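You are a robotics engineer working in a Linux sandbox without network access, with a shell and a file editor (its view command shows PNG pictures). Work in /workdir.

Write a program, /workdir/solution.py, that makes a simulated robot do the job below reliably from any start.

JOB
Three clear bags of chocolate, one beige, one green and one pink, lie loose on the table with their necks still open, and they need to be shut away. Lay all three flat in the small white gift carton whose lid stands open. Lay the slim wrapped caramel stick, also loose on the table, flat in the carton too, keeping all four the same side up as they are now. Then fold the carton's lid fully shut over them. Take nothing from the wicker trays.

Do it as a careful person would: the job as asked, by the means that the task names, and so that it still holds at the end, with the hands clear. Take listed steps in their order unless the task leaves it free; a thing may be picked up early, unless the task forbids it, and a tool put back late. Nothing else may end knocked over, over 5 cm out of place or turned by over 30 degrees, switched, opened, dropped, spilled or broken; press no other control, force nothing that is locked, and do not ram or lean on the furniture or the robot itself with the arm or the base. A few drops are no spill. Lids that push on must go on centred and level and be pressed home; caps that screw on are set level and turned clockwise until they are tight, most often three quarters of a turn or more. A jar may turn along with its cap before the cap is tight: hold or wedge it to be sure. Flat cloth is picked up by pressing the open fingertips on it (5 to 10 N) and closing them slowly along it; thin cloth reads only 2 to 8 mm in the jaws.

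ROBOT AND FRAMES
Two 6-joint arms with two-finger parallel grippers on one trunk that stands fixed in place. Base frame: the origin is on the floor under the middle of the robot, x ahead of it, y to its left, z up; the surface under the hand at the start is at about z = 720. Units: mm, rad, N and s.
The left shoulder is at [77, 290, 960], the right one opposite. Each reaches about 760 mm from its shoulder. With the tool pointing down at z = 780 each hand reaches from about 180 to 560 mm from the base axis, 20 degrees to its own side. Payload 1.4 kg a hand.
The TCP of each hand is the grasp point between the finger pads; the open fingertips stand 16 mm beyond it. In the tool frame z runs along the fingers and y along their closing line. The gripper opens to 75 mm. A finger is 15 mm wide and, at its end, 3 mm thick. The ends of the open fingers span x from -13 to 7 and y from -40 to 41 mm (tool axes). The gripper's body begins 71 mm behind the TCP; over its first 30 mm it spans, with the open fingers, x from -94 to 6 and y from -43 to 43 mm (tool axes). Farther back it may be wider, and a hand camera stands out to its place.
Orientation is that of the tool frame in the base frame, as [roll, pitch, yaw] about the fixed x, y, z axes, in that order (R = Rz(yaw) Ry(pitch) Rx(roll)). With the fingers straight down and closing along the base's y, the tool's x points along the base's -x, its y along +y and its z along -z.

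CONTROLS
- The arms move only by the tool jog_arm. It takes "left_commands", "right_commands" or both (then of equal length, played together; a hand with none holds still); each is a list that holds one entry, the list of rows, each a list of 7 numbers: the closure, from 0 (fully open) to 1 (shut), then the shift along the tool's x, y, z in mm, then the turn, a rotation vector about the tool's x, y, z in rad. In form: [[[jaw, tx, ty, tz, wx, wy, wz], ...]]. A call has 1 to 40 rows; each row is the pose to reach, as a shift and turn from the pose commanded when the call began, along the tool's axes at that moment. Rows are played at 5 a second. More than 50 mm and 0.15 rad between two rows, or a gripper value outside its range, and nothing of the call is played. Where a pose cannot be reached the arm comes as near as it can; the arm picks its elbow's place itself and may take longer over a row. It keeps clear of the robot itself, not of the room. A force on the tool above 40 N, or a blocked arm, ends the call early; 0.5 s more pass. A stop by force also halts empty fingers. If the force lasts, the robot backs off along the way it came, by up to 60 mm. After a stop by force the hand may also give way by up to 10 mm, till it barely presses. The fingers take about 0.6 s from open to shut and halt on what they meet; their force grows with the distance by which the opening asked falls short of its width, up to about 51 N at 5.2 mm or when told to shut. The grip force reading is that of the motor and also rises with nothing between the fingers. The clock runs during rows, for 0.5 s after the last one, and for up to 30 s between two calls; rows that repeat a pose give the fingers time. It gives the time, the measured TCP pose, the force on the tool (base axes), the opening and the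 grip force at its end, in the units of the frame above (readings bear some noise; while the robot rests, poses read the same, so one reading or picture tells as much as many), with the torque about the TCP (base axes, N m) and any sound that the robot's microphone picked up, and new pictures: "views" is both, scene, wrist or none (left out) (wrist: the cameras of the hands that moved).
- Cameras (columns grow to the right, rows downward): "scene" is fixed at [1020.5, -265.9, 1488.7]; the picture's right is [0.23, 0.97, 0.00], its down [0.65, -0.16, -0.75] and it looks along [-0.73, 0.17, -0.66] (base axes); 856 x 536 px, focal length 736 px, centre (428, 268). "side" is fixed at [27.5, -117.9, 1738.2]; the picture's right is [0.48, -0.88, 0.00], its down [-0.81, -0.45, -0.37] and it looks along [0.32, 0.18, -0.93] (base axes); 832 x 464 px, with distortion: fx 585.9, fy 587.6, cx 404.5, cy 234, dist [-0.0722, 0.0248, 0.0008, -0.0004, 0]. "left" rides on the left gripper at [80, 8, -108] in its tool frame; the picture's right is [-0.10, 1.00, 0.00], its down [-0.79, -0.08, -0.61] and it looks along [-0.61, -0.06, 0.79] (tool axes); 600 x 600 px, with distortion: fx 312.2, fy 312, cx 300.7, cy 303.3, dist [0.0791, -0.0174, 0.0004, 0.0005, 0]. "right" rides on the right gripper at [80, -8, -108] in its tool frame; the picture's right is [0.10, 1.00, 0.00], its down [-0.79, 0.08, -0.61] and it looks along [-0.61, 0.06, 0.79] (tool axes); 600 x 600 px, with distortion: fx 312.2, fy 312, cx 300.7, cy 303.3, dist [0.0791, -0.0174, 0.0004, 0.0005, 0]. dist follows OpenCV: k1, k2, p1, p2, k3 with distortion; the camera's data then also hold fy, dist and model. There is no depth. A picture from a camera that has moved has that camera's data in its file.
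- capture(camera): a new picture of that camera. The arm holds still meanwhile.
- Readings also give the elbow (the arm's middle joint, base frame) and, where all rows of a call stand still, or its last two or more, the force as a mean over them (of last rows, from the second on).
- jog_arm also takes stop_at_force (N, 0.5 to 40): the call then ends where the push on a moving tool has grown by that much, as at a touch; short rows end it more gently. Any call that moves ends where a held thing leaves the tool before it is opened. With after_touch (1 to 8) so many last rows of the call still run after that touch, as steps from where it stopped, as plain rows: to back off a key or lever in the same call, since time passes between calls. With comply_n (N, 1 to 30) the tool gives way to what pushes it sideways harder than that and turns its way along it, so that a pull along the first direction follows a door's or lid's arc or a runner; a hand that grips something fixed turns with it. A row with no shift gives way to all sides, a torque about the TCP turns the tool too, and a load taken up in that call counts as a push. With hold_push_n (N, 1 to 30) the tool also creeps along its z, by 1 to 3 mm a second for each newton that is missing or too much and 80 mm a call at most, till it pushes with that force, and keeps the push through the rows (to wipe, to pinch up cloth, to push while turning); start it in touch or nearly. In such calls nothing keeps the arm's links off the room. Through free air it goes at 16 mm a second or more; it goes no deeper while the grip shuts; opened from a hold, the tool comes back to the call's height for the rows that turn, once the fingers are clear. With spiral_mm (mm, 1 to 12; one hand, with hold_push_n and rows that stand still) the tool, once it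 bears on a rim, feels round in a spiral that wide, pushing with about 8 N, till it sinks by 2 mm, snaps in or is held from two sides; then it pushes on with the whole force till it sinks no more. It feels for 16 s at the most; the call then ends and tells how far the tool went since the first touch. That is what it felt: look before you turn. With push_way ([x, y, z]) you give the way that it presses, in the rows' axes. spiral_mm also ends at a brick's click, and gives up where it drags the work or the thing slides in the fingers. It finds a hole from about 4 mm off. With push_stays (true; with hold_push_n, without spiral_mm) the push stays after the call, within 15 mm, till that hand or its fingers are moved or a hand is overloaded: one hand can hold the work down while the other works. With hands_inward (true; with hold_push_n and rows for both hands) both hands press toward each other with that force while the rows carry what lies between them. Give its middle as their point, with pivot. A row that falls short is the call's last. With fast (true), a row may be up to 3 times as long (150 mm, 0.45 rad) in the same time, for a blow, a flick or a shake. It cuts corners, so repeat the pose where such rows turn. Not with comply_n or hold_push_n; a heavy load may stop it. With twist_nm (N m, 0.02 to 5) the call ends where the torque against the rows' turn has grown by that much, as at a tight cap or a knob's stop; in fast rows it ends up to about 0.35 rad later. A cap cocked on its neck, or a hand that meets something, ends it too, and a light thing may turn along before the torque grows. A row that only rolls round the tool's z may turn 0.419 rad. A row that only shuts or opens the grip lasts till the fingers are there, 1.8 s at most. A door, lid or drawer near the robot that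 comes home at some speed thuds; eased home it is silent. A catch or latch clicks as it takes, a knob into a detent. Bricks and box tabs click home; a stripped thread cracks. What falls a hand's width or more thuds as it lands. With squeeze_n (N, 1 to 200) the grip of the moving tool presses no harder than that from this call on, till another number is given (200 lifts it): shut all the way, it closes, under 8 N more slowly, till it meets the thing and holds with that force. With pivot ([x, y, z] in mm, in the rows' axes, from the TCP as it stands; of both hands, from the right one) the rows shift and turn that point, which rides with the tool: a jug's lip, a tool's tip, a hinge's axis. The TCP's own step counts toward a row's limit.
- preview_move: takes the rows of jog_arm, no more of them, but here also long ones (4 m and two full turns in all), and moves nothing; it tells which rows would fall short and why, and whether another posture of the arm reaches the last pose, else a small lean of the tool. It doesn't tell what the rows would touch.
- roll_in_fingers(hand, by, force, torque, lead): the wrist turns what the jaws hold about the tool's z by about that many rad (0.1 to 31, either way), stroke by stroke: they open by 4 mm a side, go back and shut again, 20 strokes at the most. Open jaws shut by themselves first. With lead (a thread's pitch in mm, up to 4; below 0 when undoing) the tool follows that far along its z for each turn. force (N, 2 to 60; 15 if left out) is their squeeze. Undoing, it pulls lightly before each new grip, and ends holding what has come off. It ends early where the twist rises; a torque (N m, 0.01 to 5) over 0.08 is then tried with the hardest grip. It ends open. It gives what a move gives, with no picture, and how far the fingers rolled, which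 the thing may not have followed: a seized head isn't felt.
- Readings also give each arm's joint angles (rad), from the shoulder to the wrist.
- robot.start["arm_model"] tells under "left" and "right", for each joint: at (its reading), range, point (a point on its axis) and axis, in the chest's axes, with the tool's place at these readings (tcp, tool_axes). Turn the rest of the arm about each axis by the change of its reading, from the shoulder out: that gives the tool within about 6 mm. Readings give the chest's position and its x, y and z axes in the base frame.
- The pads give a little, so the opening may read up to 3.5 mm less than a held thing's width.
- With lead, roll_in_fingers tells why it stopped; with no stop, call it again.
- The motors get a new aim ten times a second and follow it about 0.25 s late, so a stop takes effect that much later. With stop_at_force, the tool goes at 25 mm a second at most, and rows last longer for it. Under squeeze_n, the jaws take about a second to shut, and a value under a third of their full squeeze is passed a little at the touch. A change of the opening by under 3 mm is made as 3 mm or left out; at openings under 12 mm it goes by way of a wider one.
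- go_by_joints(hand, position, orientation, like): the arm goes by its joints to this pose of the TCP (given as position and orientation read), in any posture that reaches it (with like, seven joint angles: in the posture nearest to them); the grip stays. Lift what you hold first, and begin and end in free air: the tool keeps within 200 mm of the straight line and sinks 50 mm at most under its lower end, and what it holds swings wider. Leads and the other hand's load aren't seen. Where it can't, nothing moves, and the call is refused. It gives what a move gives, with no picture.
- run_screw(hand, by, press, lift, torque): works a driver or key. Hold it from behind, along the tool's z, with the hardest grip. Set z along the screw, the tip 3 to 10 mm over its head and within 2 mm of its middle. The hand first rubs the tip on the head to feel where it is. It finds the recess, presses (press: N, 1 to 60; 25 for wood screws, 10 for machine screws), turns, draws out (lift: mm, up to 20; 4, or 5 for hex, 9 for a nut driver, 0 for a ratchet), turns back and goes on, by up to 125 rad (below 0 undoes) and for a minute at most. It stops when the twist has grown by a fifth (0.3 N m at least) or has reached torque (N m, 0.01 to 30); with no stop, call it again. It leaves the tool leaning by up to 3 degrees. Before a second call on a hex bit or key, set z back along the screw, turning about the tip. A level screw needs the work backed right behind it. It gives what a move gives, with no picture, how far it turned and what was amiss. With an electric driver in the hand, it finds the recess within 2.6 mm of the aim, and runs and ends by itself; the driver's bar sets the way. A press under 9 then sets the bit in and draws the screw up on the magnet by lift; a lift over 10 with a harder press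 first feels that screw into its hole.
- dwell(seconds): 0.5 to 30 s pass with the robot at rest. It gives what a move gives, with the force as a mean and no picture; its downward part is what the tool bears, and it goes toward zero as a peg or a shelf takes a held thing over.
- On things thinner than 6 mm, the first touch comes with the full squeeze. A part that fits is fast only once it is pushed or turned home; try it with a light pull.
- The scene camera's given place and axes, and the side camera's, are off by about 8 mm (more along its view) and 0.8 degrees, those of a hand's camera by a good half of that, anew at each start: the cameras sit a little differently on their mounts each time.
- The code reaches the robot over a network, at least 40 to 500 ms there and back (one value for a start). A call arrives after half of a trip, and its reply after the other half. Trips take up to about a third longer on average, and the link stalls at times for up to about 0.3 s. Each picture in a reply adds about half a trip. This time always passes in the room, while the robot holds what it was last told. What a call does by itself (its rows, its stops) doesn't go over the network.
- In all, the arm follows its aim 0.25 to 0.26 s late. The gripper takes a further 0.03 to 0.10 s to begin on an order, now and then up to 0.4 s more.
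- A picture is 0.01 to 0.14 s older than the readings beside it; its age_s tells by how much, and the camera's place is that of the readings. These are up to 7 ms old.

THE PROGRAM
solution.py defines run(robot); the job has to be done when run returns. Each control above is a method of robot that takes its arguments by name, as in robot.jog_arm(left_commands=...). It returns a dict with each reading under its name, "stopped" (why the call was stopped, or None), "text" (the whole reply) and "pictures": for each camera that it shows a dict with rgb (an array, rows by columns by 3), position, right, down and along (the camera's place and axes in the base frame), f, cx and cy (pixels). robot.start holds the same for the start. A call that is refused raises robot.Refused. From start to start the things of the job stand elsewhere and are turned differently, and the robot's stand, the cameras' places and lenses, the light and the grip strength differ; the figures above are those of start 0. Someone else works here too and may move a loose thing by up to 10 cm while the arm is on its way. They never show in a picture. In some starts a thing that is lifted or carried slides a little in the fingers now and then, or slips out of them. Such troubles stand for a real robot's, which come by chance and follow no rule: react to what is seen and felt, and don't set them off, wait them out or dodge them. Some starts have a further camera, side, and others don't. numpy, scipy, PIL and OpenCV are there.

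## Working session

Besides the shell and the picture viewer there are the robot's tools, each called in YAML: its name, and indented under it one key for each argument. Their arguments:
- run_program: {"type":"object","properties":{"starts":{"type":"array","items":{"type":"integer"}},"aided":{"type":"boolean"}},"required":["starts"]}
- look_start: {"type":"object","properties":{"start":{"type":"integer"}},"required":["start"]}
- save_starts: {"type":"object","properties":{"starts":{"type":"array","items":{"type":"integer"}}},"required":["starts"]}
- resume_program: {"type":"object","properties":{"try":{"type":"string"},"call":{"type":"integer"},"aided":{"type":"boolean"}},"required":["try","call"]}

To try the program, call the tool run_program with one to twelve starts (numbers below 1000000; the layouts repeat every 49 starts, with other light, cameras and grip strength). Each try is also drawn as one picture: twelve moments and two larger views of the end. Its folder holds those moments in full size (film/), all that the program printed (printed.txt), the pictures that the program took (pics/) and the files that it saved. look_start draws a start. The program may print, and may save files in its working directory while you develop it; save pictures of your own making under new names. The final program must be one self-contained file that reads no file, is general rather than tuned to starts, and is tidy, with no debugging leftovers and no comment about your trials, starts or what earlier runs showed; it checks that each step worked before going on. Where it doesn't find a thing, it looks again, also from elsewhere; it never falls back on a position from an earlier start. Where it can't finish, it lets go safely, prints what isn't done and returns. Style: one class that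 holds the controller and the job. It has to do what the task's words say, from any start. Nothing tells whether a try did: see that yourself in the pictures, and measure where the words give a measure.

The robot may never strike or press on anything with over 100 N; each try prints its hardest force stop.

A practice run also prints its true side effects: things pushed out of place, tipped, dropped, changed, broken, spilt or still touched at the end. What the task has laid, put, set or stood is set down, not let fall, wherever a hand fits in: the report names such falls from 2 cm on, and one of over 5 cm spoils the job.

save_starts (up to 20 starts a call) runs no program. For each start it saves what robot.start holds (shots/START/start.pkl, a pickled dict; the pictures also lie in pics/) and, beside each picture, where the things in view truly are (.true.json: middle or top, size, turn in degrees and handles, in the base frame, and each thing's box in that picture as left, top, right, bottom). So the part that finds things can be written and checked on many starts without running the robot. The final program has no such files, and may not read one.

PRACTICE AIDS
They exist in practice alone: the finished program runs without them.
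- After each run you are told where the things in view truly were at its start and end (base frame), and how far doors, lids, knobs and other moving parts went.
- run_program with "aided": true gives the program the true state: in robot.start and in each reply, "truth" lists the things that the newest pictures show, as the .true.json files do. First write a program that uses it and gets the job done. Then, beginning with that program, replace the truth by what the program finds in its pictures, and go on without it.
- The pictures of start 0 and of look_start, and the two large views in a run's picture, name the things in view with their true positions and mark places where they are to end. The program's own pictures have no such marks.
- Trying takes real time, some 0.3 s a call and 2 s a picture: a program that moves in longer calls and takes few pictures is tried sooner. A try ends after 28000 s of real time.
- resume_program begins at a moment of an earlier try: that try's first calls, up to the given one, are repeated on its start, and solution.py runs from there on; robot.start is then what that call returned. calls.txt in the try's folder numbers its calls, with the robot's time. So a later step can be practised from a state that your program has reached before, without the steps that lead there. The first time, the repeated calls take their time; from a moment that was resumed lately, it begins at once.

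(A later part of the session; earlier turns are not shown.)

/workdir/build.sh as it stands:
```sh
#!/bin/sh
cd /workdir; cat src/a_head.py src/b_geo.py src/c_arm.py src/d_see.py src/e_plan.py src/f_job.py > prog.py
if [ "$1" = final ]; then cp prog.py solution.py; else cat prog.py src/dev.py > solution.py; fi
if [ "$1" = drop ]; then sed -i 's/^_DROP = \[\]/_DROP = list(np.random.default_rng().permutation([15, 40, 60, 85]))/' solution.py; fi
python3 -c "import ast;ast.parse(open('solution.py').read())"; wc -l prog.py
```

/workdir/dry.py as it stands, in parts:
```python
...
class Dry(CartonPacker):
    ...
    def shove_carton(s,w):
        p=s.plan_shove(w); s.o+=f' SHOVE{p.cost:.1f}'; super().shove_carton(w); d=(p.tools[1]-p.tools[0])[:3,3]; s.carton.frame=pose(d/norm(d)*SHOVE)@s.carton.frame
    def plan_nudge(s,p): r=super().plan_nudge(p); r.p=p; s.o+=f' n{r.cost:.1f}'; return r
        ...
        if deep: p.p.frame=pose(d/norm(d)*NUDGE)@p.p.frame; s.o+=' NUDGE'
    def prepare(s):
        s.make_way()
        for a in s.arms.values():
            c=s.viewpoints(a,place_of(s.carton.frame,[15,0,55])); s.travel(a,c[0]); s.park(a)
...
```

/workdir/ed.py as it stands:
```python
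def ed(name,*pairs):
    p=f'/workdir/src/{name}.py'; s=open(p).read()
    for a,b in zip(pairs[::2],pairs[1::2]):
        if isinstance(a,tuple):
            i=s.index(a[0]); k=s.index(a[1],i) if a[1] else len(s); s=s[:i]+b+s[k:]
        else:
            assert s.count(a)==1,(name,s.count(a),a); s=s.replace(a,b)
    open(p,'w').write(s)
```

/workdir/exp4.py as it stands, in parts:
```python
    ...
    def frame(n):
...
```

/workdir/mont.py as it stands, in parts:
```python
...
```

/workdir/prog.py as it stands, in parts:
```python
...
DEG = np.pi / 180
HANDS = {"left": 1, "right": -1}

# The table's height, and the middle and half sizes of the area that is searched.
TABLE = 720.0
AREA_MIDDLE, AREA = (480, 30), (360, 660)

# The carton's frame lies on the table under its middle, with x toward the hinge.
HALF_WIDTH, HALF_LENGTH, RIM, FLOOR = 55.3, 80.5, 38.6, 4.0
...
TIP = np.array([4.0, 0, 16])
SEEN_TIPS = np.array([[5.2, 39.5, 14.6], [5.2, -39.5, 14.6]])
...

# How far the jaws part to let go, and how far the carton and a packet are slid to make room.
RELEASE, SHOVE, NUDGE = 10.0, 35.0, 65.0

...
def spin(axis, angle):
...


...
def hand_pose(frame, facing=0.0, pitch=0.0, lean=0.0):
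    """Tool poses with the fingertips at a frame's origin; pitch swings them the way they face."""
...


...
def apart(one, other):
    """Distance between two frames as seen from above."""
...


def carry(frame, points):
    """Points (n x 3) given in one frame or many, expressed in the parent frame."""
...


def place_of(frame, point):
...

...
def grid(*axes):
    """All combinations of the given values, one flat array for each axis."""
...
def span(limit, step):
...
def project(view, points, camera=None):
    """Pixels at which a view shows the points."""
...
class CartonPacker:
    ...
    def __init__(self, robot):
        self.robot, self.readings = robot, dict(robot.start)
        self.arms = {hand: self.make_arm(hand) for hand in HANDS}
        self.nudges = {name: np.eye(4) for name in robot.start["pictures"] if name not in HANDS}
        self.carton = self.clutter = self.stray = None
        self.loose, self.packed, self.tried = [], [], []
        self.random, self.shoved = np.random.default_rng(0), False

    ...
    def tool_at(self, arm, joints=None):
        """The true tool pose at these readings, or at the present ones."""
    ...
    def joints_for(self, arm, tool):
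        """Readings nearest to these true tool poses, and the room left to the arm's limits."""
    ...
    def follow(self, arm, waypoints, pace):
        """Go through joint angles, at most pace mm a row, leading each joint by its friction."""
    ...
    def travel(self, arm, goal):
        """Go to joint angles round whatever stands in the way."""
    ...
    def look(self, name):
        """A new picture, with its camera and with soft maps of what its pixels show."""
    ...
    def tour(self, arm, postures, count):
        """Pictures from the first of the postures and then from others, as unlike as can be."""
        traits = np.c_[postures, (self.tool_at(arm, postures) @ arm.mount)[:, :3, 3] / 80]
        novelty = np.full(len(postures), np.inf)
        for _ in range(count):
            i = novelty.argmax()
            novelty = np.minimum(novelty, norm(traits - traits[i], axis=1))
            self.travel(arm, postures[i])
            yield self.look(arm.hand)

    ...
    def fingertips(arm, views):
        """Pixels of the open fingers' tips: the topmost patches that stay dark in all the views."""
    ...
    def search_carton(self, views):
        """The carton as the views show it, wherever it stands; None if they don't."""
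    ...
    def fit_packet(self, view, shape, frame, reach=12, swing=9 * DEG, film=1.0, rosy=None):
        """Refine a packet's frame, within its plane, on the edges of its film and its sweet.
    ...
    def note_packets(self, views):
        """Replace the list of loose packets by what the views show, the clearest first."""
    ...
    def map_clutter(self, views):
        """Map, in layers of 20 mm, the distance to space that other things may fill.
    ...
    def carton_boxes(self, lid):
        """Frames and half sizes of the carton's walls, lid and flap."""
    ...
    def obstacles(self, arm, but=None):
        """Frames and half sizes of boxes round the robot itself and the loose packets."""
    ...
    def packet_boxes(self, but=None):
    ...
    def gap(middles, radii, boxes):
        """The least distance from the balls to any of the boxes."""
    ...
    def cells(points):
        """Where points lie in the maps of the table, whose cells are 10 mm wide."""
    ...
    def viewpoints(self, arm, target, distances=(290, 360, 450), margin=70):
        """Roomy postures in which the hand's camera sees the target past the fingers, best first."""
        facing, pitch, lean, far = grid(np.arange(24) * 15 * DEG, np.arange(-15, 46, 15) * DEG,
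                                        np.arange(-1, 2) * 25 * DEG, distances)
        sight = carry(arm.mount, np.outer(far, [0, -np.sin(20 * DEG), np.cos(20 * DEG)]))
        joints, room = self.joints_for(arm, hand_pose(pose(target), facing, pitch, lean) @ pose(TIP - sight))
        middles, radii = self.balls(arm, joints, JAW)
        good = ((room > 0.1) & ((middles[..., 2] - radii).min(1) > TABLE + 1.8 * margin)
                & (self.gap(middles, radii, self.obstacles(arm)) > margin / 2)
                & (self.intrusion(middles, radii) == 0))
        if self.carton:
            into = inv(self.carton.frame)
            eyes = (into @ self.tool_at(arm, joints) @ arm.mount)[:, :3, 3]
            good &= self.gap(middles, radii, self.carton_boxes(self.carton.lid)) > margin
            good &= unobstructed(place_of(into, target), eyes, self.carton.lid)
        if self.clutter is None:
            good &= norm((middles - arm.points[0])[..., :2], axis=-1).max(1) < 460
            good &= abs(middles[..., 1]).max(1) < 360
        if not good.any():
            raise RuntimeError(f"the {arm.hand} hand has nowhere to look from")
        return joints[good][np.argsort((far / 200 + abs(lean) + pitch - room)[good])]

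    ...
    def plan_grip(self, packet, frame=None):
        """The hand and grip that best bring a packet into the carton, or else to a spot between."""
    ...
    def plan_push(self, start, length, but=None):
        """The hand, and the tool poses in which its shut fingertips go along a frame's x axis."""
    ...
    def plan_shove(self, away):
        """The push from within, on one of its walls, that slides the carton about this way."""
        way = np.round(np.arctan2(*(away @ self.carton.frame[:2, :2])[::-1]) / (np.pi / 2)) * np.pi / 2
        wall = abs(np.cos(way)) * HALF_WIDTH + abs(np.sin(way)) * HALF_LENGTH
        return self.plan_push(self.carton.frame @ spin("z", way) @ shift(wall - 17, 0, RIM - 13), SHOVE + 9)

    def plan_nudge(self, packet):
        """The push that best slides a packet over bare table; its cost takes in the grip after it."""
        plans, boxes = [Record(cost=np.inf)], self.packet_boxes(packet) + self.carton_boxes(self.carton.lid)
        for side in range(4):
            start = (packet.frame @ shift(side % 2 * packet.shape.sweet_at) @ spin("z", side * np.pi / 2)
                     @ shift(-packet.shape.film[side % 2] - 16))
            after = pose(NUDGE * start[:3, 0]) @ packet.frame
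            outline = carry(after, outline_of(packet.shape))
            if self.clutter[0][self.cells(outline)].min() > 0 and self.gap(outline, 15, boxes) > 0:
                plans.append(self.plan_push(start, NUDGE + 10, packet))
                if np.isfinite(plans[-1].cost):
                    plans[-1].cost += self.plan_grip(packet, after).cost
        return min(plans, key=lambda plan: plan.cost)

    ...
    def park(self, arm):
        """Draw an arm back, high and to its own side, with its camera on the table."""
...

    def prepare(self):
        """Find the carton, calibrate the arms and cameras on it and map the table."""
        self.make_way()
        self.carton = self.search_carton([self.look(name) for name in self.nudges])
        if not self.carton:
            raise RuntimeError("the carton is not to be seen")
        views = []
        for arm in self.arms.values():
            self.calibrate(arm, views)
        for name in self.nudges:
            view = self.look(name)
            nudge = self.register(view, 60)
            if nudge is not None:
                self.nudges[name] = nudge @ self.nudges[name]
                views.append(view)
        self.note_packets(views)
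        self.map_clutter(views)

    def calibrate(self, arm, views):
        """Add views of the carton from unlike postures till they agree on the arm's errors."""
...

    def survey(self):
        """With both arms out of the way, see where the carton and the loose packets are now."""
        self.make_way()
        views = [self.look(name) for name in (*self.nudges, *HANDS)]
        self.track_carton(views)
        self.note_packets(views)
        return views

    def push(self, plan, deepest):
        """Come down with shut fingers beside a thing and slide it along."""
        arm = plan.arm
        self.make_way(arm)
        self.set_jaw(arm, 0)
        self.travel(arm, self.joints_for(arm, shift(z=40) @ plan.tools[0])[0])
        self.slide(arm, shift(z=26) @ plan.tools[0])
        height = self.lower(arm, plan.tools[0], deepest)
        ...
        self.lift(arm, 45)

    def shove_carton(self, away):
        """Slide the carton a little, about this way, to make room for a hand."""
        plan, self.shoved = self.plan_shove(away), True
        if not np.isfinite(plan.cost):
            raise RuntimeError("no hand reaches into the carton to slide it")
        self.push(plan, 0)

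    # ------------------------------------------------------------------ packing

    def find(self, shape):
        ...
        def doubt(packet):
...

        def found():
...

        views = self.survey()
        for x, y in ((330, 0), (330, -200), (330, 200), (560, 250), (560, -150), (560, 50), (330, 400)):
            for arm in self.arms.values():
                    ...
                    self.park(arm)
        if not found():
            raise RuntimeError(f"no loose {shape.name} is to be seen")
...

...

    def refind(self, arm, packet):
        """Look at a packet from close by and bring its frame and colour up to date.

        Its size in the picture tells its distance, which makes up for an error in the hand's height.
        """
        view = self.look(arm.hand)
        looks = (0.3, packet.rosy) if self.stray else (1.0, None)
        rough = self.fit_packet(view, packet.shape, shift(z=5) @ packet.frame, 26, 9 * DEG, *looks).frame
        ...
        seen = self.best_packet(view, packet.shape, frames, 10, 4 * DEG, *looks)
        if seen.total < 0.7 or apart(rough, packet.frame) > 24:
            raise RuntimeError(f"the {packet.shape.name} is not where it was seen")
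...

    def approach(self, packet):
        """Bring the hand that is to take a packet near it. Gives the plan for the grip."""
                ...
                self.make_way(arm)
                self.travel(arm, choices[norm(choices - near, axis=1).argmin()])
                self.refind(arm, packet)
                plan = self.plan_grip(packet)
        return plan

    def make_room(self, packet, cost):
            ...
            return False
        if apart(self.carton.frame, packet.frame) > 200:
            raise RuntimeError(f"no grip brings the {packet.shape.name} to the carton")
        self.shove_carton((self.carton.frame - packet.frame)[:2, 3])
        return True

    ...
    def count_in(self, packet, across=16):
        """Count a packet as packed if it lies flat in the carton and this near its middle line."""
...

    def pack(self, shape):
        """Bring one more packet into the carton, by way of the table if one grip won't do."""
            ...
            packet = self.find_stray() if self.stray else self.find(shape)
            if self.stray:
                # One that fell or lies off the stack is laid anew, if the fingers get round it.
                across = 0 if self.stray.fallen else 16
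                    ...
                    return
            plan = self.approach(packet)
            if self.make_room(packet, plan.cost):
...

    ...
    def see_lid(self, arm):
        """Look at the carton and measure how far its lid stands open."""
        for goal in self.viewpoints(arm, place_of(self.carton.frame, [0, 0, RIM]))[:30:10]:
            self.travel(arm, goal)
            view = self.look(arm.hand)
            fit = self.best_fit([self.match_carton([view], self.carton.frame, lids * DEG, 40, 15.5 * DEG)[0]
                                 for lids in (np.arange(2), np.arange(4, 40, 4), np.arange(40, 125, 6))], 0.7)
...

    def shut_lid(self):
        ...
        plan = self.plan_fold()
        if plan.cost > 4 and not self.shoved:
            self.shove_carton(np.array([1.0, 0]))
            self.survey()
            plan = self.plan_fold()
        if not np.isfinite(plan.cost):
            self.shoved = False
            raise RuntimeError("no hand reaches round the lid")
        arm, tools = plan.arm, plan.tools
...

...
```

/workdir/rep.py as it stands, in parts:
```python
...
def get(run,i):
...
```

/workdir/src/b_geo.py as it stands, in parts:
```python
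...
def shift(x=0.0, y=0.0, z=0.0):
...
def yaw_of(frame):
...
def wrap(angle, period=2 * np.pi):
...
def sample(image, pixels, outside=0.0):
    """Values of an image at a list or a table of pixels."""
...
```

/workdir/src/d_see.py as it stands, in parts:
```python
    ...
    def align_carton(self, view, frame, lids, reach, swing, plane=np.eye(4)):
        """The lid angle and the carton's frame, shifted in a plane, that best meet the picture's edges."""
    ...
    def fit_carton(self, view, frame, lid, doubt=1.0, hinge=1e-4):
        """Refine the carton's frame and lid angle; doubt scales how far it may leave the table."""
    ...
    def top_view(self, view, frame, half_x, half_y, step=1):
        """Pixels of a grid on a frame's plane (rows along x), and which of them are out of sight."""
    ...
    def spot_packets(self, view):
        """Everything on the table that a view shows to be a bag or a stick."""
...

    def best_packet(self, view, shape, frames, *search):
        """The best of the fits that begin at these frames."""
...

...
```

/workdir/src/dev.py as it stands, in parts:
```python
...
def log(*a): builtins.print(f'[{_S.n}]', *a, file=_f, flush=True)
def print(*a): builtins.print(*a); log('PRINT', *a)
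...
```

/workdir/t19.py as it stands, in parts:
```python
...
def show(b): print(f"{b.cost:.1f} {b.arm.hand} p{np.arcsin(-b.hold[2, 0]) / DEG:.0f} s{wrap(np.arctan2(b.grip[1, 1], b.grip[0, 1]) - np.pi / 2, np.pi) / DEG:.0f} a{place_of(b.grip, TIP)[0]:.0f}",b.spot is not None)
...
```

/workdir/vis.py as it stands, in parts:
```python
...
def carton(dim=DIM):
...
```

View /workdir/v/a.png

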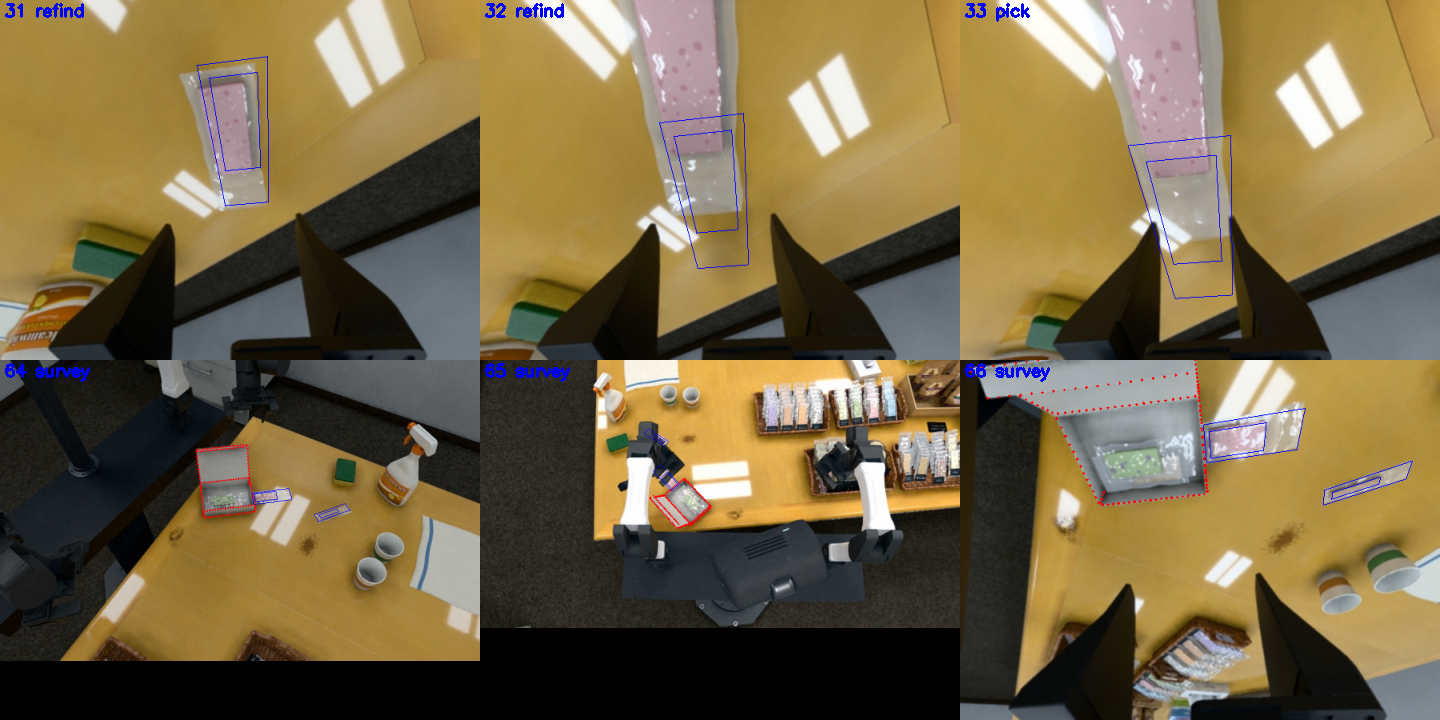

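```bash
cd /workdir && export OMP_NUM_THREADS=1 OPENBLAS_NUM_THREADS=1; cat > t28.py <<'E'
from rep import *
ims=[]
for i in (64,66):
    j,v,e=get('017_start11',i)
    print(i,[(p.shape.name[:3],p.frame[:2,3].round(),round(p.score,2),round(p.outline,2),round(p.sweet,2)) for p in j.spot_packets(v)])
    px,h=j.top_view(v,shift(419,319,TABLE+4),110,110)
    ims+=[sample(v.rgb,px)[...,::-1].astype(np.uint8),(255*np.dstack([sample(m,px)*(1-h) for m in(v.white,v.film,v.wood)])+h[...,None]*100).clip(0,255).astype(np.uint8)]
cv2.imwrite('v/a.png',np.hstack(ims))
E
python3 t28.py
```

```text
64 [('bag', array([615., 379.]), np.float32(1.23), np.float32(0.28), np.float32(0.62)), ('bag', array([ 273., -196.]), np.float32(1.09), np.float32(0.4), np.float32(0.41)), ('bag', array([485., 203.]), np.float32(0.91), np.float32(0.31), np.float32(0.36)), ('car', array([614., 380.]), np.float32(1.99), np.float32(0.71), np.float32(0.34)), ('car', array([ 297., -215.]), np.float32(0.8), np.float32(0.3), np.float32(0.23)), ('car', array([296., 199.]), np.float32(0.85), np.float32(0.19), np.float32(0.42)), ('car', array([539., 237.]), np.float32(0.74), np.float32(0.16), np.float32(0.36)), ('car', array([527., 333.]), np.float32(0.74), np.float32(0.18), np.float32(0.36)), ('car', array([420., 233.]), np.float32(0.74), np.float32(0.13), np.float32(0.45))]
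66 [('bag', array([416., 322.]), np.float32(1.33), np.float32(0.42), np.float32(0.58)), ('bag', array([601., 384.]), np.float32(1.01), np.float32(0.34), np.float32(0.46)), ('car', array([607., 384.]), np.float32(2.19), np.float32(0.87), np.float32(0.48)), ('car', array([419., 311.]), np.float32(0.97), np.float32(0.23), np.float32(0.47)), ('car', array([314., 213.]), np.float32(0.71), np.float32(0.0), np.float32(0.52))]
```

View /workdir/v/a.png

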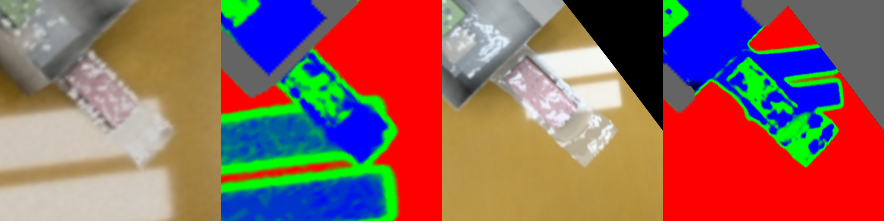

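```bash
cd /workdir && export OMP_NUM_THREADS=1 OPENBLAS_NUM_THREADS=1; python3 - <<'E'
from ed import ed
ed('a_head', '''# The table's height, and the middle and half sizes of the area that is searched.
TABLE = 720.0
AREA_MIDDLE, AREA = (480, 30), (360, 660)
''', '''# The table's height, the middle and half sizes of the area that is searched, and the places
# in it at which the hands' cameras are aimed in turn when a thing doesn't show.
TABLE = 720.0
AREA_MIDDLE, AREA = (480, 30), (360, 660)
SEARCH = [(330, 0), (330, -200), (330, 200), (560, 250), (560, -150), (560, 50), (330, 400)]
''', '''# How far the jaws part to let go, and how far the carton and a packet are slid to make room.
RELEASE, SHOVE, NUDGE = 10.0, 35.0, 65.0''', '''# How far the jaws part to let go, and how far a packet and, in all, the carton are slid to make room.
RELEASE, NUDGE, SHOVE = 10.0, 65.0, 38.0''')
ed('c_arm', "self.carton = self.clutter = self.stray = None", "self.carton = self.home = self.clutter = self.stray = None",
   "self.random, self.shoved = np.random.default_rng(0), False", "self.random = np.random.default_rng(0)")
ed('d_see', "for _ in range(count):\n            i = novelty", "for _ in postures[:count]:\n            i = novelty")
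ed('e_plan', '''        if not good.any():
            raise RuntimeError(f"the {arm.hand} hand has nowhere to look from")
''', '', '''        return self.plan_push(self.carton.frame @ spin("z", way) @ shift(wall - 17, 0, RIM - 13), SHOVE + 9)
''', '''        start = self.carton.frame @ spin("z", way) @ shift(wall - 17, 0, RIM - 13)
        length = SHOVE - apart(self.carton.frame, self.home)
        return self.plan_push(start, length + 9) if length > 15 else Record(cost=np.inf)
''', '''            if self.clutter[0][self.cells(outline)].min() > 0 and self.gap(outline, 15, boxes) > 0:
''', '''            track = place_of(start @ shift(np.arange(0, 20, 4)), np.zeros(3))
            if min(self.clutter[0][self.cells(outline)].min(),
                   self.gap(outline, 15, boxes), self.gap(track, 4, boxes)) > 0:
''')
ed('f_job', '''        self.note_packets(views)
        self.map_clutter(views)
''', '''        self.note_packets(views)
        self.map_clutter(views)
        self.home = self.carton.frame
''', ('    def shove_carton', '    # ------------------------------------------------------------------ packing'), '''    def shove_carton(self, away):
        """Slide the carton a little, about this way, to make room for a hand. Tells whether it could."""
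        plan = self.plan_shove(away)
        if np.isfinite(plan.cost):
            self.push(plan, 0)
        return np.isfinite(plan.cost)

''', ('        for x, y in ((330, 0)', '        if not found():'), '''        for (x, y), arm in product([packet.frame[:2, 3] for packet in found()] + SEARCH, self.arms.values()):
            if y * HANDS[arm.hand] > -100 and not any(doubt(packet) < 12 for packet in found()):
                views += self.peek(arm, x, y)
                self.note_packets(views)
''', '''    def survey(self):''', '''    def peek(self, arm, x, y):
        """Look at a place on the table from some side and park again. Gives that view, if any."""
        views = list(self.tour(arm, self.random.permutation(self.viewpoints(arm, (x, y, TABLE + 5))[:30]), 1))
        self.park(arm)
        return views

    def survey(self):''',
'''    def refind(self, arm, packet):
        """Look at a packet from close by and bring its frame and colour up to date.
''', '''    def refind(self, view, packet):
        """Bring a packet's frame and colour up to date by a view from close by.
''', '''        view = self.look(arm.hand)
        looks = ''', '''        looks = ''', 'seen.total < 0.7 or', 'seen.total < 0.85 or',
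'''                self.travel(arm, choices[norm(choices - near, axis=1).argmin()])
                self.refind(arm, packet)
''', '''                for view in self.tour(arm, choices[norm(choices - near, axis=1).argsort()], 1):
                    self.refind(view, packet)
''', "        self.refind(arm, packet)\n", "        self.refind(self.look(arm.hand), packet)\n",
'''        if apart(self.carton.frame, packet.frame) > 200:
            raise RuntimeError(f"no grip brings the {packet.shape.name} to the carton")
        self.shove_carton((self.carton.frame - packet.frame)[:2, 3])
''', '''        away = (self.carton.frame - packet.frame)[:2, 3]
        if norm(away) > 200 or not self.shove_carton(away):
            raise RuntimeError(f"no grip brings the {packet.shape.name} to the carton")
''', '''        for goal in self.viewpoints(arm, place_of(self.carton.frame, [0, 0, RIM]))[:30:10]:
            self.travel(arm, goal)
            view = self.look(arm.hand)
''', '''        for view in self.tour(arm, self.viewpoints(arm, place_of(self.carton.frame, [0, 0, RIM]))[:30], 3):
''', '''        if plan.cost > 4 and not self.shoved:
            self.shove_carton(np.array([1.0, 0]))
''', '''        if plan.cost > 4 and self.shove_carton(np.array([1.0, 0])):
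''', '''            self.shoved = False
''', '',
'''        self.carton = self.search_carton([self.look(name) for name in self.nudges])
        if not self.carton:
            raise RuntimeError("the carton is not to be seen")
''', '''        self.carton = self.find_carton(self.nudges)
''', '''    def prepare(self):''', '''    def find_carton(self, cameras):
        """Search for the carton with these cameras, and failing that with the hands' from elsewhere."""
        fit = self.search_carton([self.look(name) for name in cameras])
        for (x, y), arm in product(SEARCH, self.arms.values()):
            if not fit and y * HANDS[arm.hand] > -100:
                fit = self.search_carton(self.peek(arm, x, y))
        if not fit:
            raise RuntimeError("the carton is not to be seen")
        return fit

    def prepare(self):''')
E
sed -i 's/    def prepare(s):/    def prepare(s):\n        s.home=s.carton.frame/; s/super().shove_carton(w); d=(p.tools\[1\]-p.tools\[0\])\[:3,3\]; s.carton.frame=pose(d\/norm(d)\*SHOVE)@s.carton.frame/r=super().shove_carton(w)\n        if r: d=(p.tools[1]-p.tools[0])[:3,3]; s.carton.frame=pose(d\/norm(d)*33)@s.carton.frame\n        return r/' dry.py; ./build.sh; grep -n "shoved" prog.py; python3 dry.py 4 18 16 14 | cut -c1-200
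```

```text
1423 prog.py
 4* |0.0r |0.0l |1.1r |0.0l Finf SHOVE0.6 F2.1 ok 25s
18* |0.2l ninf |5.7r p-30 s-20 RELAY |0.1r ninf SHOVE0.6 |2.6r p-22 s-30 ^185 |0.9l F0.0 ok 49s
16* |0.0l |0.4l n1.9 NUDGE |0.1l ^112 |0.3l F0.0 ok 32s
14 |0.0l |0.1r |0.4r |0.0l Finf SHOVE0.6 F0.9 ok 26s
```

```bash
cd /workdir && export OMP_NUM_THREADS=1 OPENBLAS_NUM_THREADS=1; python3 - <<'E'
from ed import ed
ed('f_job', '''        for (x, y), arm in product(SEARCH, self.arms.values()):
            if not fit and y * HANDS[arm.hand] > -100:
''', '''        laden = any(arm.held for arm in self.arms.values())
        for (x, y), arm in product(SEARCH, self.arms.values()):
            if not (fit or laden) and y * HANDS[arm.hand] > -100:
''')
ed('d_see', '''            fit = self.search_carton([self.look(name) for name in (*self.nudges, *HANDS)])
        if not fit:
            raise RuntimeError("the carton is not to be seen")
''', '''            fit = self.find_carton([*self.nudges, *HANDS])
''', '''        return [self.fit_carton(view, *self.align_carton(view, frame, lids, reach, swing), 3, hinge)
                for view in views]
''', '''        return [self.fit_carton(view, *self.align_carton(view, frame, lids, reach, swing),
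                                30 if view.hand and self.home is None else 3, hinge) for view in views]
''')
E
./build.sh; cat > t29.py <<'E'
from rep import *
def one(run):
    o=run
    for i in (2,4):
        j,v,e=get(run,i); j.home=None; j.carton=None; t=e['truth']['gift carton']
        f=j.search_carton([v]); o+=' | NONE' if not f else f" | {f.share:.2f} {(f.frame[:2,3]-t.get('top',t.get('centre'))[:2]).round()} {wrap(yaw_of(f.frame)-t['yaw']*DEG)/DEG:.0f}"
    return o+str(j.search_carton([]))
from multiprocessing import Pool
for o in Pool(2).map(one,[os.path.basename(os.path.dirname(p)) for p in glob.glob('runs/01[67]*/log.pkl')]): print(o)
E
python3 t29.py;  grep -E "FORCED|Setback|find_stray|count_in|plan_shove|plan_nudge|set_jaw w[1-9]|refind" runs/017_start17/out.txt | sed 's/  */ /g; s/carton ERR.*//; s/best_packet//' | cut -c1-115 | sed -n '4,60p'
```

```text
1422 prog.py
016_start26 | 0.94 [  6. -17.] -5 | 0.90 [-1. -7.] -1None
016_start13 | 0.96 [  3. -27.] 2 | 0.94 [  4. -11.] 0None
017_start15 | 0.77 [  2. -13.] 3 | 0.97 [ 2. -1.] 1None
016_start14 | 0.86 [-5. -2.] -2 | 0.83 [-7. -8.] -2None
017_start9 | 0.74 [-3. 10.] -1 | 0.91 [4. 2.] 1None
016_start5 | 0.88 [ 1. -2.] -0 | 0.89 [0. 8.] -3None
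017_start12 | 0.72 [-16.  11.] -2 | 0.88 [ -1. -11.] -1None
017_start11 | 0.91 [-5. 23.] 4 | 0.97 [-11.   4.] 3None
017_start6 | 0.64 [-30.  31.] -3 | 0.84 [3. 1.] -1None
016_start1 | 0.95 [-0. 30.] 0 | 0.89 [-4.  1.] -0None
016_start23 | 0.77 [-8.  9.] -0 | 0.88 [0. 2.] 1None
017_start17 | 0.88 [-7.  0.] 2 | 0.91 [ -1. -21.] 0None
[51] FORCED DROP [-45.9 35.6 63.3]/94.7
[53] PRINT Setback: forced drop.
[64] find_stray p26 s0.73 c0.92 [-2.3 25.7 19.3]/89.0 nod-12 ERR matcha [3.3 0.9 0.3]/0.3 sz8 tilt16
[64] count_in False [-2.3 25.7 19.3]/89.0 
[66]  p27 refind o0.04 s0.72 r-0.11 t1.22 ERR matcha [-0.5 4.3 -3.2]/1.8 sz8 tilt16
[69]  p28 refind o0.16 s0.87 r-0.11 t1.35 ERR matcha [0.8 1.9 0.2]/1.8 sz8 tilt16
[77] set_jaw w43.5
[94] count_in True [-0. 4.2 4. ]/90.0 
[101]  p36 refind o0.80 s0.75 r0.17 t1.48 ERR strawberry [ 1.4 -2.4 8. ]/-0.5 sz8 tilt0
[104]  p37 refind o0.32 s0.79 r0.19 t0.99 ERR strawberry [-47.1 -3.9 5. ]/179.5 sz8 tilt0
[104] PRINT Setback: the bag is not where it was seen.
[113]  p42 refind o0.85 s0.75 r0.17 t1.50 ERR strawberry [ 1.6 -0.8 8. ]/-0.5 sz8 tilt0
[116]  p43 refind o0.84 s0.83 r0.20 t1.54 ERR strawberry [-1.5 -2.8 5. ]/-0.5 sz8 tilt0
[124] set_jaw w43.5
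[127] FORCED DROP [-16.3 -35.2 62.3]/-85.8
[129] PRINT Setback: forced drop.
[140] find_stray p50 s0.92 c0.98 [-14.5 -38.3 24.9]/-85.5 nod-12 ERR strawberry [ 2.3 -3.3 -0.1]/-0.3 sz8 tilt12
[140] count_in False [-14.5 -38.3 24.9]/-85.5 
[143]  p51 refind o0.19 s0.94 r0.20 t1.49 ERR strawberry [ 3.3 -2.6 1.9]/-0.3 sz8 tilt12
[146]  p52 refind o0.10 s0.95 r0.20 t1.44 ERR strawberry [ 1.6 -2.7 1.1]/-0.3 sz8 tilt12
[154] set_jaw w43.5
[171] count_in True [-1.2 -3.4 12.5]/-89.9 
[178]  p60 refind o0.80 s0.53 r0.07 t1.27 ERR almond [-1.6 -2.7 11. ]/1.5 sz8 tilt0
[180]  p61 refind o0.79 s0.56 r0.07 t1.28 ERR almond [-6.1 -4.8 14. ]/0.0 sz8 tilt0
[187] set_jaw w45.9
[190] FORCED DROP [-24. 71.3 70.7]/-104.3
[192] PRINT Setback: forced drop.
[209] PRINT Setback: the bag is not where it was left.
[216]  p76 refind o0.29 s0.54 r0.05 t0.76 ERR almond [ 6. -6.3 -6. ]/-0.0 sz8 tilt21
[219]  p77 refind o0.33 s0.37 r0.05 t0.66 ERR almond [ -0.2 -11.1 -15. ]/-4.5 sz8 tilt21
[219] PRINT Setback: the bag is not where it was seen.
[228]  p82 refind o0.49 s0.62 r0.07 t1.00 ERR almond [-4.5 -2.3 -3. ]/-1.5 sz8 tilt21
[231]  p83 refind o0.54 s0.50 r0.07 t0.95 ERR almond [-4.2 -2.9 -3. ]/-1.5 sz8 tilt21
[239] set_jaw w43.7
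[257] count_in True [ -3.1 -10.2 21. ]/-91.5 
[264]  p91 refind o0.83 s0.65 r0.09 t1.38 ERR caramel [-2.9 3. 6. ]/-0.5 sz7 tilt0
[267]  p92 refind o0.79 s0.71 r0.10 t1.35 ERR caramel [-3.9 4. 6. ]/-0.5 sz7 tilt0
[276] set_jaw w28.4
[279] FORCED DROP [ -3.3 -14. 65.7]/90.1
[281] PRINT Setback: forced drop.
[292] find_stray p99 s0.92 c1.00 [ -6.5 -13. 29.5]/97.9 nod-0 ERR caramel [-2.3 3. 0.5]/0.3 sz7 tilt0
[292] count_in False [ -6.5 -13. 29.5]/97.9 
[294]  p100 refind o0.02 s0.91 r0.10 t1.42 ERR caramel [-0.4 3.5 2.5]/0.3 sz7 tilt0
[297]  p101 refind o0.02 s0.96 r0.10 t1.44 ERR caramel [-0.1 4.3 2.5]/0.3 sz7 tilt0
[305] PRINT Setback: the left arm was stopped: stopped in row 8 (left hand): the held thing left the tool; the comm
[318] find_stray p107 s0.89 c1.00 [ 38.2 -10.6 6.1]/89.5 nod3 ERR caramel [-2.2 1.5 0.1]/-0.3 sz7 tilt20
[318] count_in True [ 38.2 -10.6 6.1]/89.5 
```

```bash
cd /workdir && python3 - <<'E'
from ed import ed
ed('f_job', '''        arm = plan.arm
        self.tried.append((arm.hand''', '''        arm, neck = plan.arm, packet.frame[:3, 0]
        self.tried.append((arm.hand''', '''        self.refind(self.look(arm.hand), packet)
''', '''        self.refind(self.look(arm.hand), packet)
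        if neck @ packet.frame[:3, 0] < 0:
            raise RuntimeError(f"the {packet.shape.name} seems to lie the other way round")
''', ('            if self.stray:\n                # One that fell', '            plan = self.approach(packet)'), '''            if self.stray and self.leave_stray(packet):
                return
''', '''    def pack(self, shape):''', '''    def leave_stray(self, packet):
        """Count a stray packet in, unless it fell or lies off the stack and the fingers get round it."""
        if not self.stray.fallen and self.count_in(packet):
            return True
        if self.plan_grip(packet).cost < 6 or not self.count_in(packet, HALF_WIDTH):
            return False
        print(f"The {packet.shape.name} lies by the carton's wall, perhaps not flat, and can't be laid anew.")
        return True

    def pack(self, shape):''')
E
./build.sh final; awk 'length>110{print FNR": "length": "$0}' prog.py; python3 -m pyflakes prog.py 2>&1 | head; python3 - <<'E'
import re,ast
s=open('/workdir/prog.py').read(); t=ast.parse(s)
for n in ast.walk(t):
    if isinstance(n,ast.FunctionDef) and len(re.findall(r'\b'+n.name+r'\b',s))<2: print('unused',n.name)
for n in set(re.findall(r'\b[A-Z][A-Z_]{2,}\b',s)):
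    if len(re.findall(r'\b'+n+r'\b',s))<2: print('unused',n)
for n in set(k.arg for c in ast.walk(t) if isinstance(c,ast.Call) and getattr(c.func,'id','')=='Record' for k in c.keywords if k.arg):
    if not re.search(r'\.'+n+r'\b',s): print('field',n)
E
```

```text
1430 prog.py
373: 111:         self.follow(arm, self.joints_for(arm, shift(z=np.array([0.3, 1]) * height) @ self.tool_at(arm))[0], 16)
432: 113:         view.hidden = np.maximum(cv2.dilate(view.hidden, np.ones((5, 5))), cv2.erode(view.dark, np.ones((9, 9))))
715: 113:         return max((self.fit_packet(view, shape, frame, *search) for frame in frames), key=lambda fit: fit.total)
720: 111:         dashes = project(view, carry(self.carton.frame, np.stack([points - 4 * along, points + 4 * along], 1)))
767: 116:                                       - cv2.distanceTransform(np.uint8(layer), cv2.DIST_L2, 5) for layer in layers])
862: 116:             bent = ways[6:, 1:5] + self.random.normal(0, spread, (114, 4, 6)) * self.random.random((114, 4, 1)) ** 2
943: 114:         holds, grips = hand_pose(shift(along), facing, pitch), hand_pose(shift(along), facing + skew, pitch, lean)
949: 116:         swept = carry(frame @ grips, TIP + np.linspace(-0.5, 0.5, 11)[:, None] * opening[:, None, None] * [0, 1, 0])
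951: 113:              | (self.gap(swept, 4, self.packet_boxes(packet) + self.carton_boxes(self.carton.lid)) < 0)] = np.inf
983: 111:                              self.obstacles(arm) + self.carton_boxes(angle)) for i, angle in enumerate(angles)]
992: 111:         facing, pitch, lean = (a[:, None] for a in grid(np.arange(18) * 20 * DEG, np.arange(-30, 46, 15) * DEG,
1087: 114:         """Fit the arms' errors to their views of the carton and of their fingertips. Gives the carton's frame."""
1091: 111:         cartons, weights = np.array([view.carton for view in views]), np.array([view.weight for view in views])
1107: 117:             pixels = [project(group[0], SEEN_TIPS, arm.mount) - seen for arm, group, seen in zip(arms, groups, tips)]
1183: 116:                 if norm(eyes[1] - eyes[0]) > 70 and abs(miss).max() < 4 and abs(norm(way) - np.ptp(ends[:, 0])) < 6:
python3.13: No module named pyflakes
unused __init__
unused INTER_LINEAR
unused TCP
```

```bash
cd /workdir && export OMP_NUM_THREADS=1 OPENBLAS_NUM_THREADS=1; python3 - <<'E'
from ed import ed
ed('c_arm', '''        self.follow(arm, self.joints_for(arm, shift(z=np.array([0.3, 1]) * height) @ self.tool_at(arm))[0], 16)
''', '''        tools = shift(z=np.array([0.3, 1]) * height) @ self.tool_at(arm)
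        self.follow(arm, self.joints_for(arm, tools)[0], 16)
''')
ed('b_geo', '''def cover(mask''', '''def distance_to(mask):
    """Distance of each cell to a mask, in cells; below zero within it."""
    outside, inside = (cv2.distanceTransform(np.uint8(part), cv2.DIST_L2, 5) for part in (~mask, mask))
    return outside.clip(0, 99) - inside


def cover(mask''')
ed('d_see', '''        view.hidden = np.maximum(cv2.dilate(view.hidden, np.ones((5, 5))), cv2.erode(view.dark, np.ones((9, 9))))
''', '''        view.hidden = np.maximum(cv2.dilate(view.hidden, np.ones((5, 5))),
                                 cv2.erode(view.dark, np.ones((9, 9))))
''', '''        return max((self.fit_packet(view, shape, frame, *search) for frame in frames), key=lambda fit: fit.total)
''', '''        fits = [self.fit_packet(view, shape, frame, *search) for frame in frames]
        return max(fits, key=lambda fit: fit.total)
''', '''        dashes = project(view, carry(self.carton.frame, np.stack([points - 4 * along, points + 4 * along], 1)))
        cv2.polylines(view.hidden, np.int32(np.round(dashes)), False, 1, 7)
''', '''        dashes = carry(self.carton.frame, np.stack([points - 4 * along, points + 4 * along], 1))
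        cv2.polylines(view.hidden, np.int32(np.round(project(view, dashes))), False, 1, 7)
''', ('        self.clutter = 10 * np.array([cv2', ''), '''        self.clutter = 10 * np.array([distance_to(layer) for layer in layers])
''')
ed('e_plan', '''            bent = ways[6:, 1:5] + self.random.normal(0, spread, (114, 4, 6)) * self.random.random((114, 4, 1)) ** 2
            ways[6:, 1:5] = self.joints_for(arm, self.tool_at(arm, np.clip(bent, *arm.limits)))[0]
''', '''            bends = self.random.normal(0, spread, (114, 4, 6)) * self.random.random((114, 4, 1)) ** 2
            bent = np.clip(ways[6:, 1:5] + bends, *arm.limits)
            ways[6:, 1:5] = self.joints_for(arm, self.tool_at(arm, bent))[0]
''', '''        holds, grips = hand_pose(shift(along), facing, pitch), hand_pose(shift(along), facing + skew, pitch, lean)
''', '''        holds = hand_pose(shift(along), facing, pitch)
        grips = hand_pose(shift(along), facing + skew, pitch, lean)
''', ('        stagger = shape.grip / 2', '        put = np.array'), '''        # Both fingers must meet the packet's edges, and nothing else as they close.
        stagger = shape.grip / 2 * np.tan(abs(skew))
        swept = carry(frame @ grips, TIP + np.outer(opening, span(5, 1) / 10)[..., None] * [0, 1, 0])
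        take[:, (along - stagger < 12 - shape.film[0]) | (along + stagger > 26)
             | (self.gap(swept, 4, self.neighbours(packet)) < 0)] = np.inf
''', '''    @staticmethod
    def gap(''', '''    def neighbours(self, packet):
        return self.packet_boxes(packet) + self.carton_boxes(self.carton.lid)

    @staticmethod
    def gap(''', '''        boxes = self.packet_boxes(packet) + self.carton_boxes(self.carton.lid)
        return spots[bare & (self.gap(spots[:, None, :3, 3], 80, boxes) > 0)]
''', '''        return spots[bare & (self.gap(spots[:, None, :3, 3], 80, self.neighbours(packet)) > 0)]
''', "[Record(cost=np.inf)], self.packet_boxes(packet) + self.carton_boxes(self.carton.lid)", "[Record(cost=np.inf)], self.neighbours(packet)",
'''                             self.obstacles(arm) + self.carton_boxes(angle)) for i, angle in enumerate(angles)]
''', '''                             self.obstacles(arm) + self.carton_boxes(angle))
                    for i, angle in enumerate(angles)]
''', '''        facing, pitch, lean = (a[:, None] for a in grid(np.arange(18) * 20 * DEG, np.arange(-30, 46, 15) * DEG,
                                                        np.arange(-1, 2) * 12 * DEG))
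''', '''        facing, pitch, lean = (a[:, None] * DEG
                               for a in grid(range(0, 360, 20), range(-30, 46, 15), (-12, 0, 12)))
''')
ed('f_job', '''"""Fit the arms' errors to their views of the carton and of their fingertips. Gives the carton's frame."""''',
'''"""Fit the arms' errors to their views of the carton and fingertips. Gives the carton's frame."""''',
'''        cartons, weights = np.array([view.carton for view in views]), np.array([view.weight for view in views])
''', '''        cartons = np.array([view.carton for view in views])
        weights = np.array([view.weight for view in views])
''', '''            pixels = [project(group[0], SEEN_TIPS, arm.mount) - seen for arm, group, seen in zip(arms, groups, tips)]
''', '''            pixels = [project(group[0], SEEN_TIPS, arm.mount) - seen
                      for arm, group, seen in zip(arms, groups, tips)]
''', '''                if norm(eyes[1] - eyes[0]) > 70 and abs(miss).max() < 4 and abs(norm(way) - np.ptp(ends[:, 0])) < 6:
''', '''                if (norm(eyes[1] - eyes[0]) > 70 and abs(miss).max() < 4
                        and abs(norm(way) - 2 * shape.sweet[0]) < 6):
''', '''lies by the carton's wall, perhaps not flat, and can't be laid anew.")''', '''can't be laid anew and stays as it lies, perhaps not flat.")''')
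E
./build.sh final; awk 'length>110{print FNR": "length": "$0}' prog.py; rm -rf src_v3; cp -r src src_v3; python3 dry.py 18 16 | cut -c1-200; ./build.sh
```

```text
1447 prog.py
18* |0.2l ninf |5.7r p-30 s-20 RELAY |0.1r ninf SHOVE0.6 |2.6r p-22 s-30 ^185 |0.9l F0.0 ok 48s
16* |0.0l |0.4l n1.9 NUDGE |0.1l ^112 |0.3l F0.0 ok 32s
1447 prog.py
```

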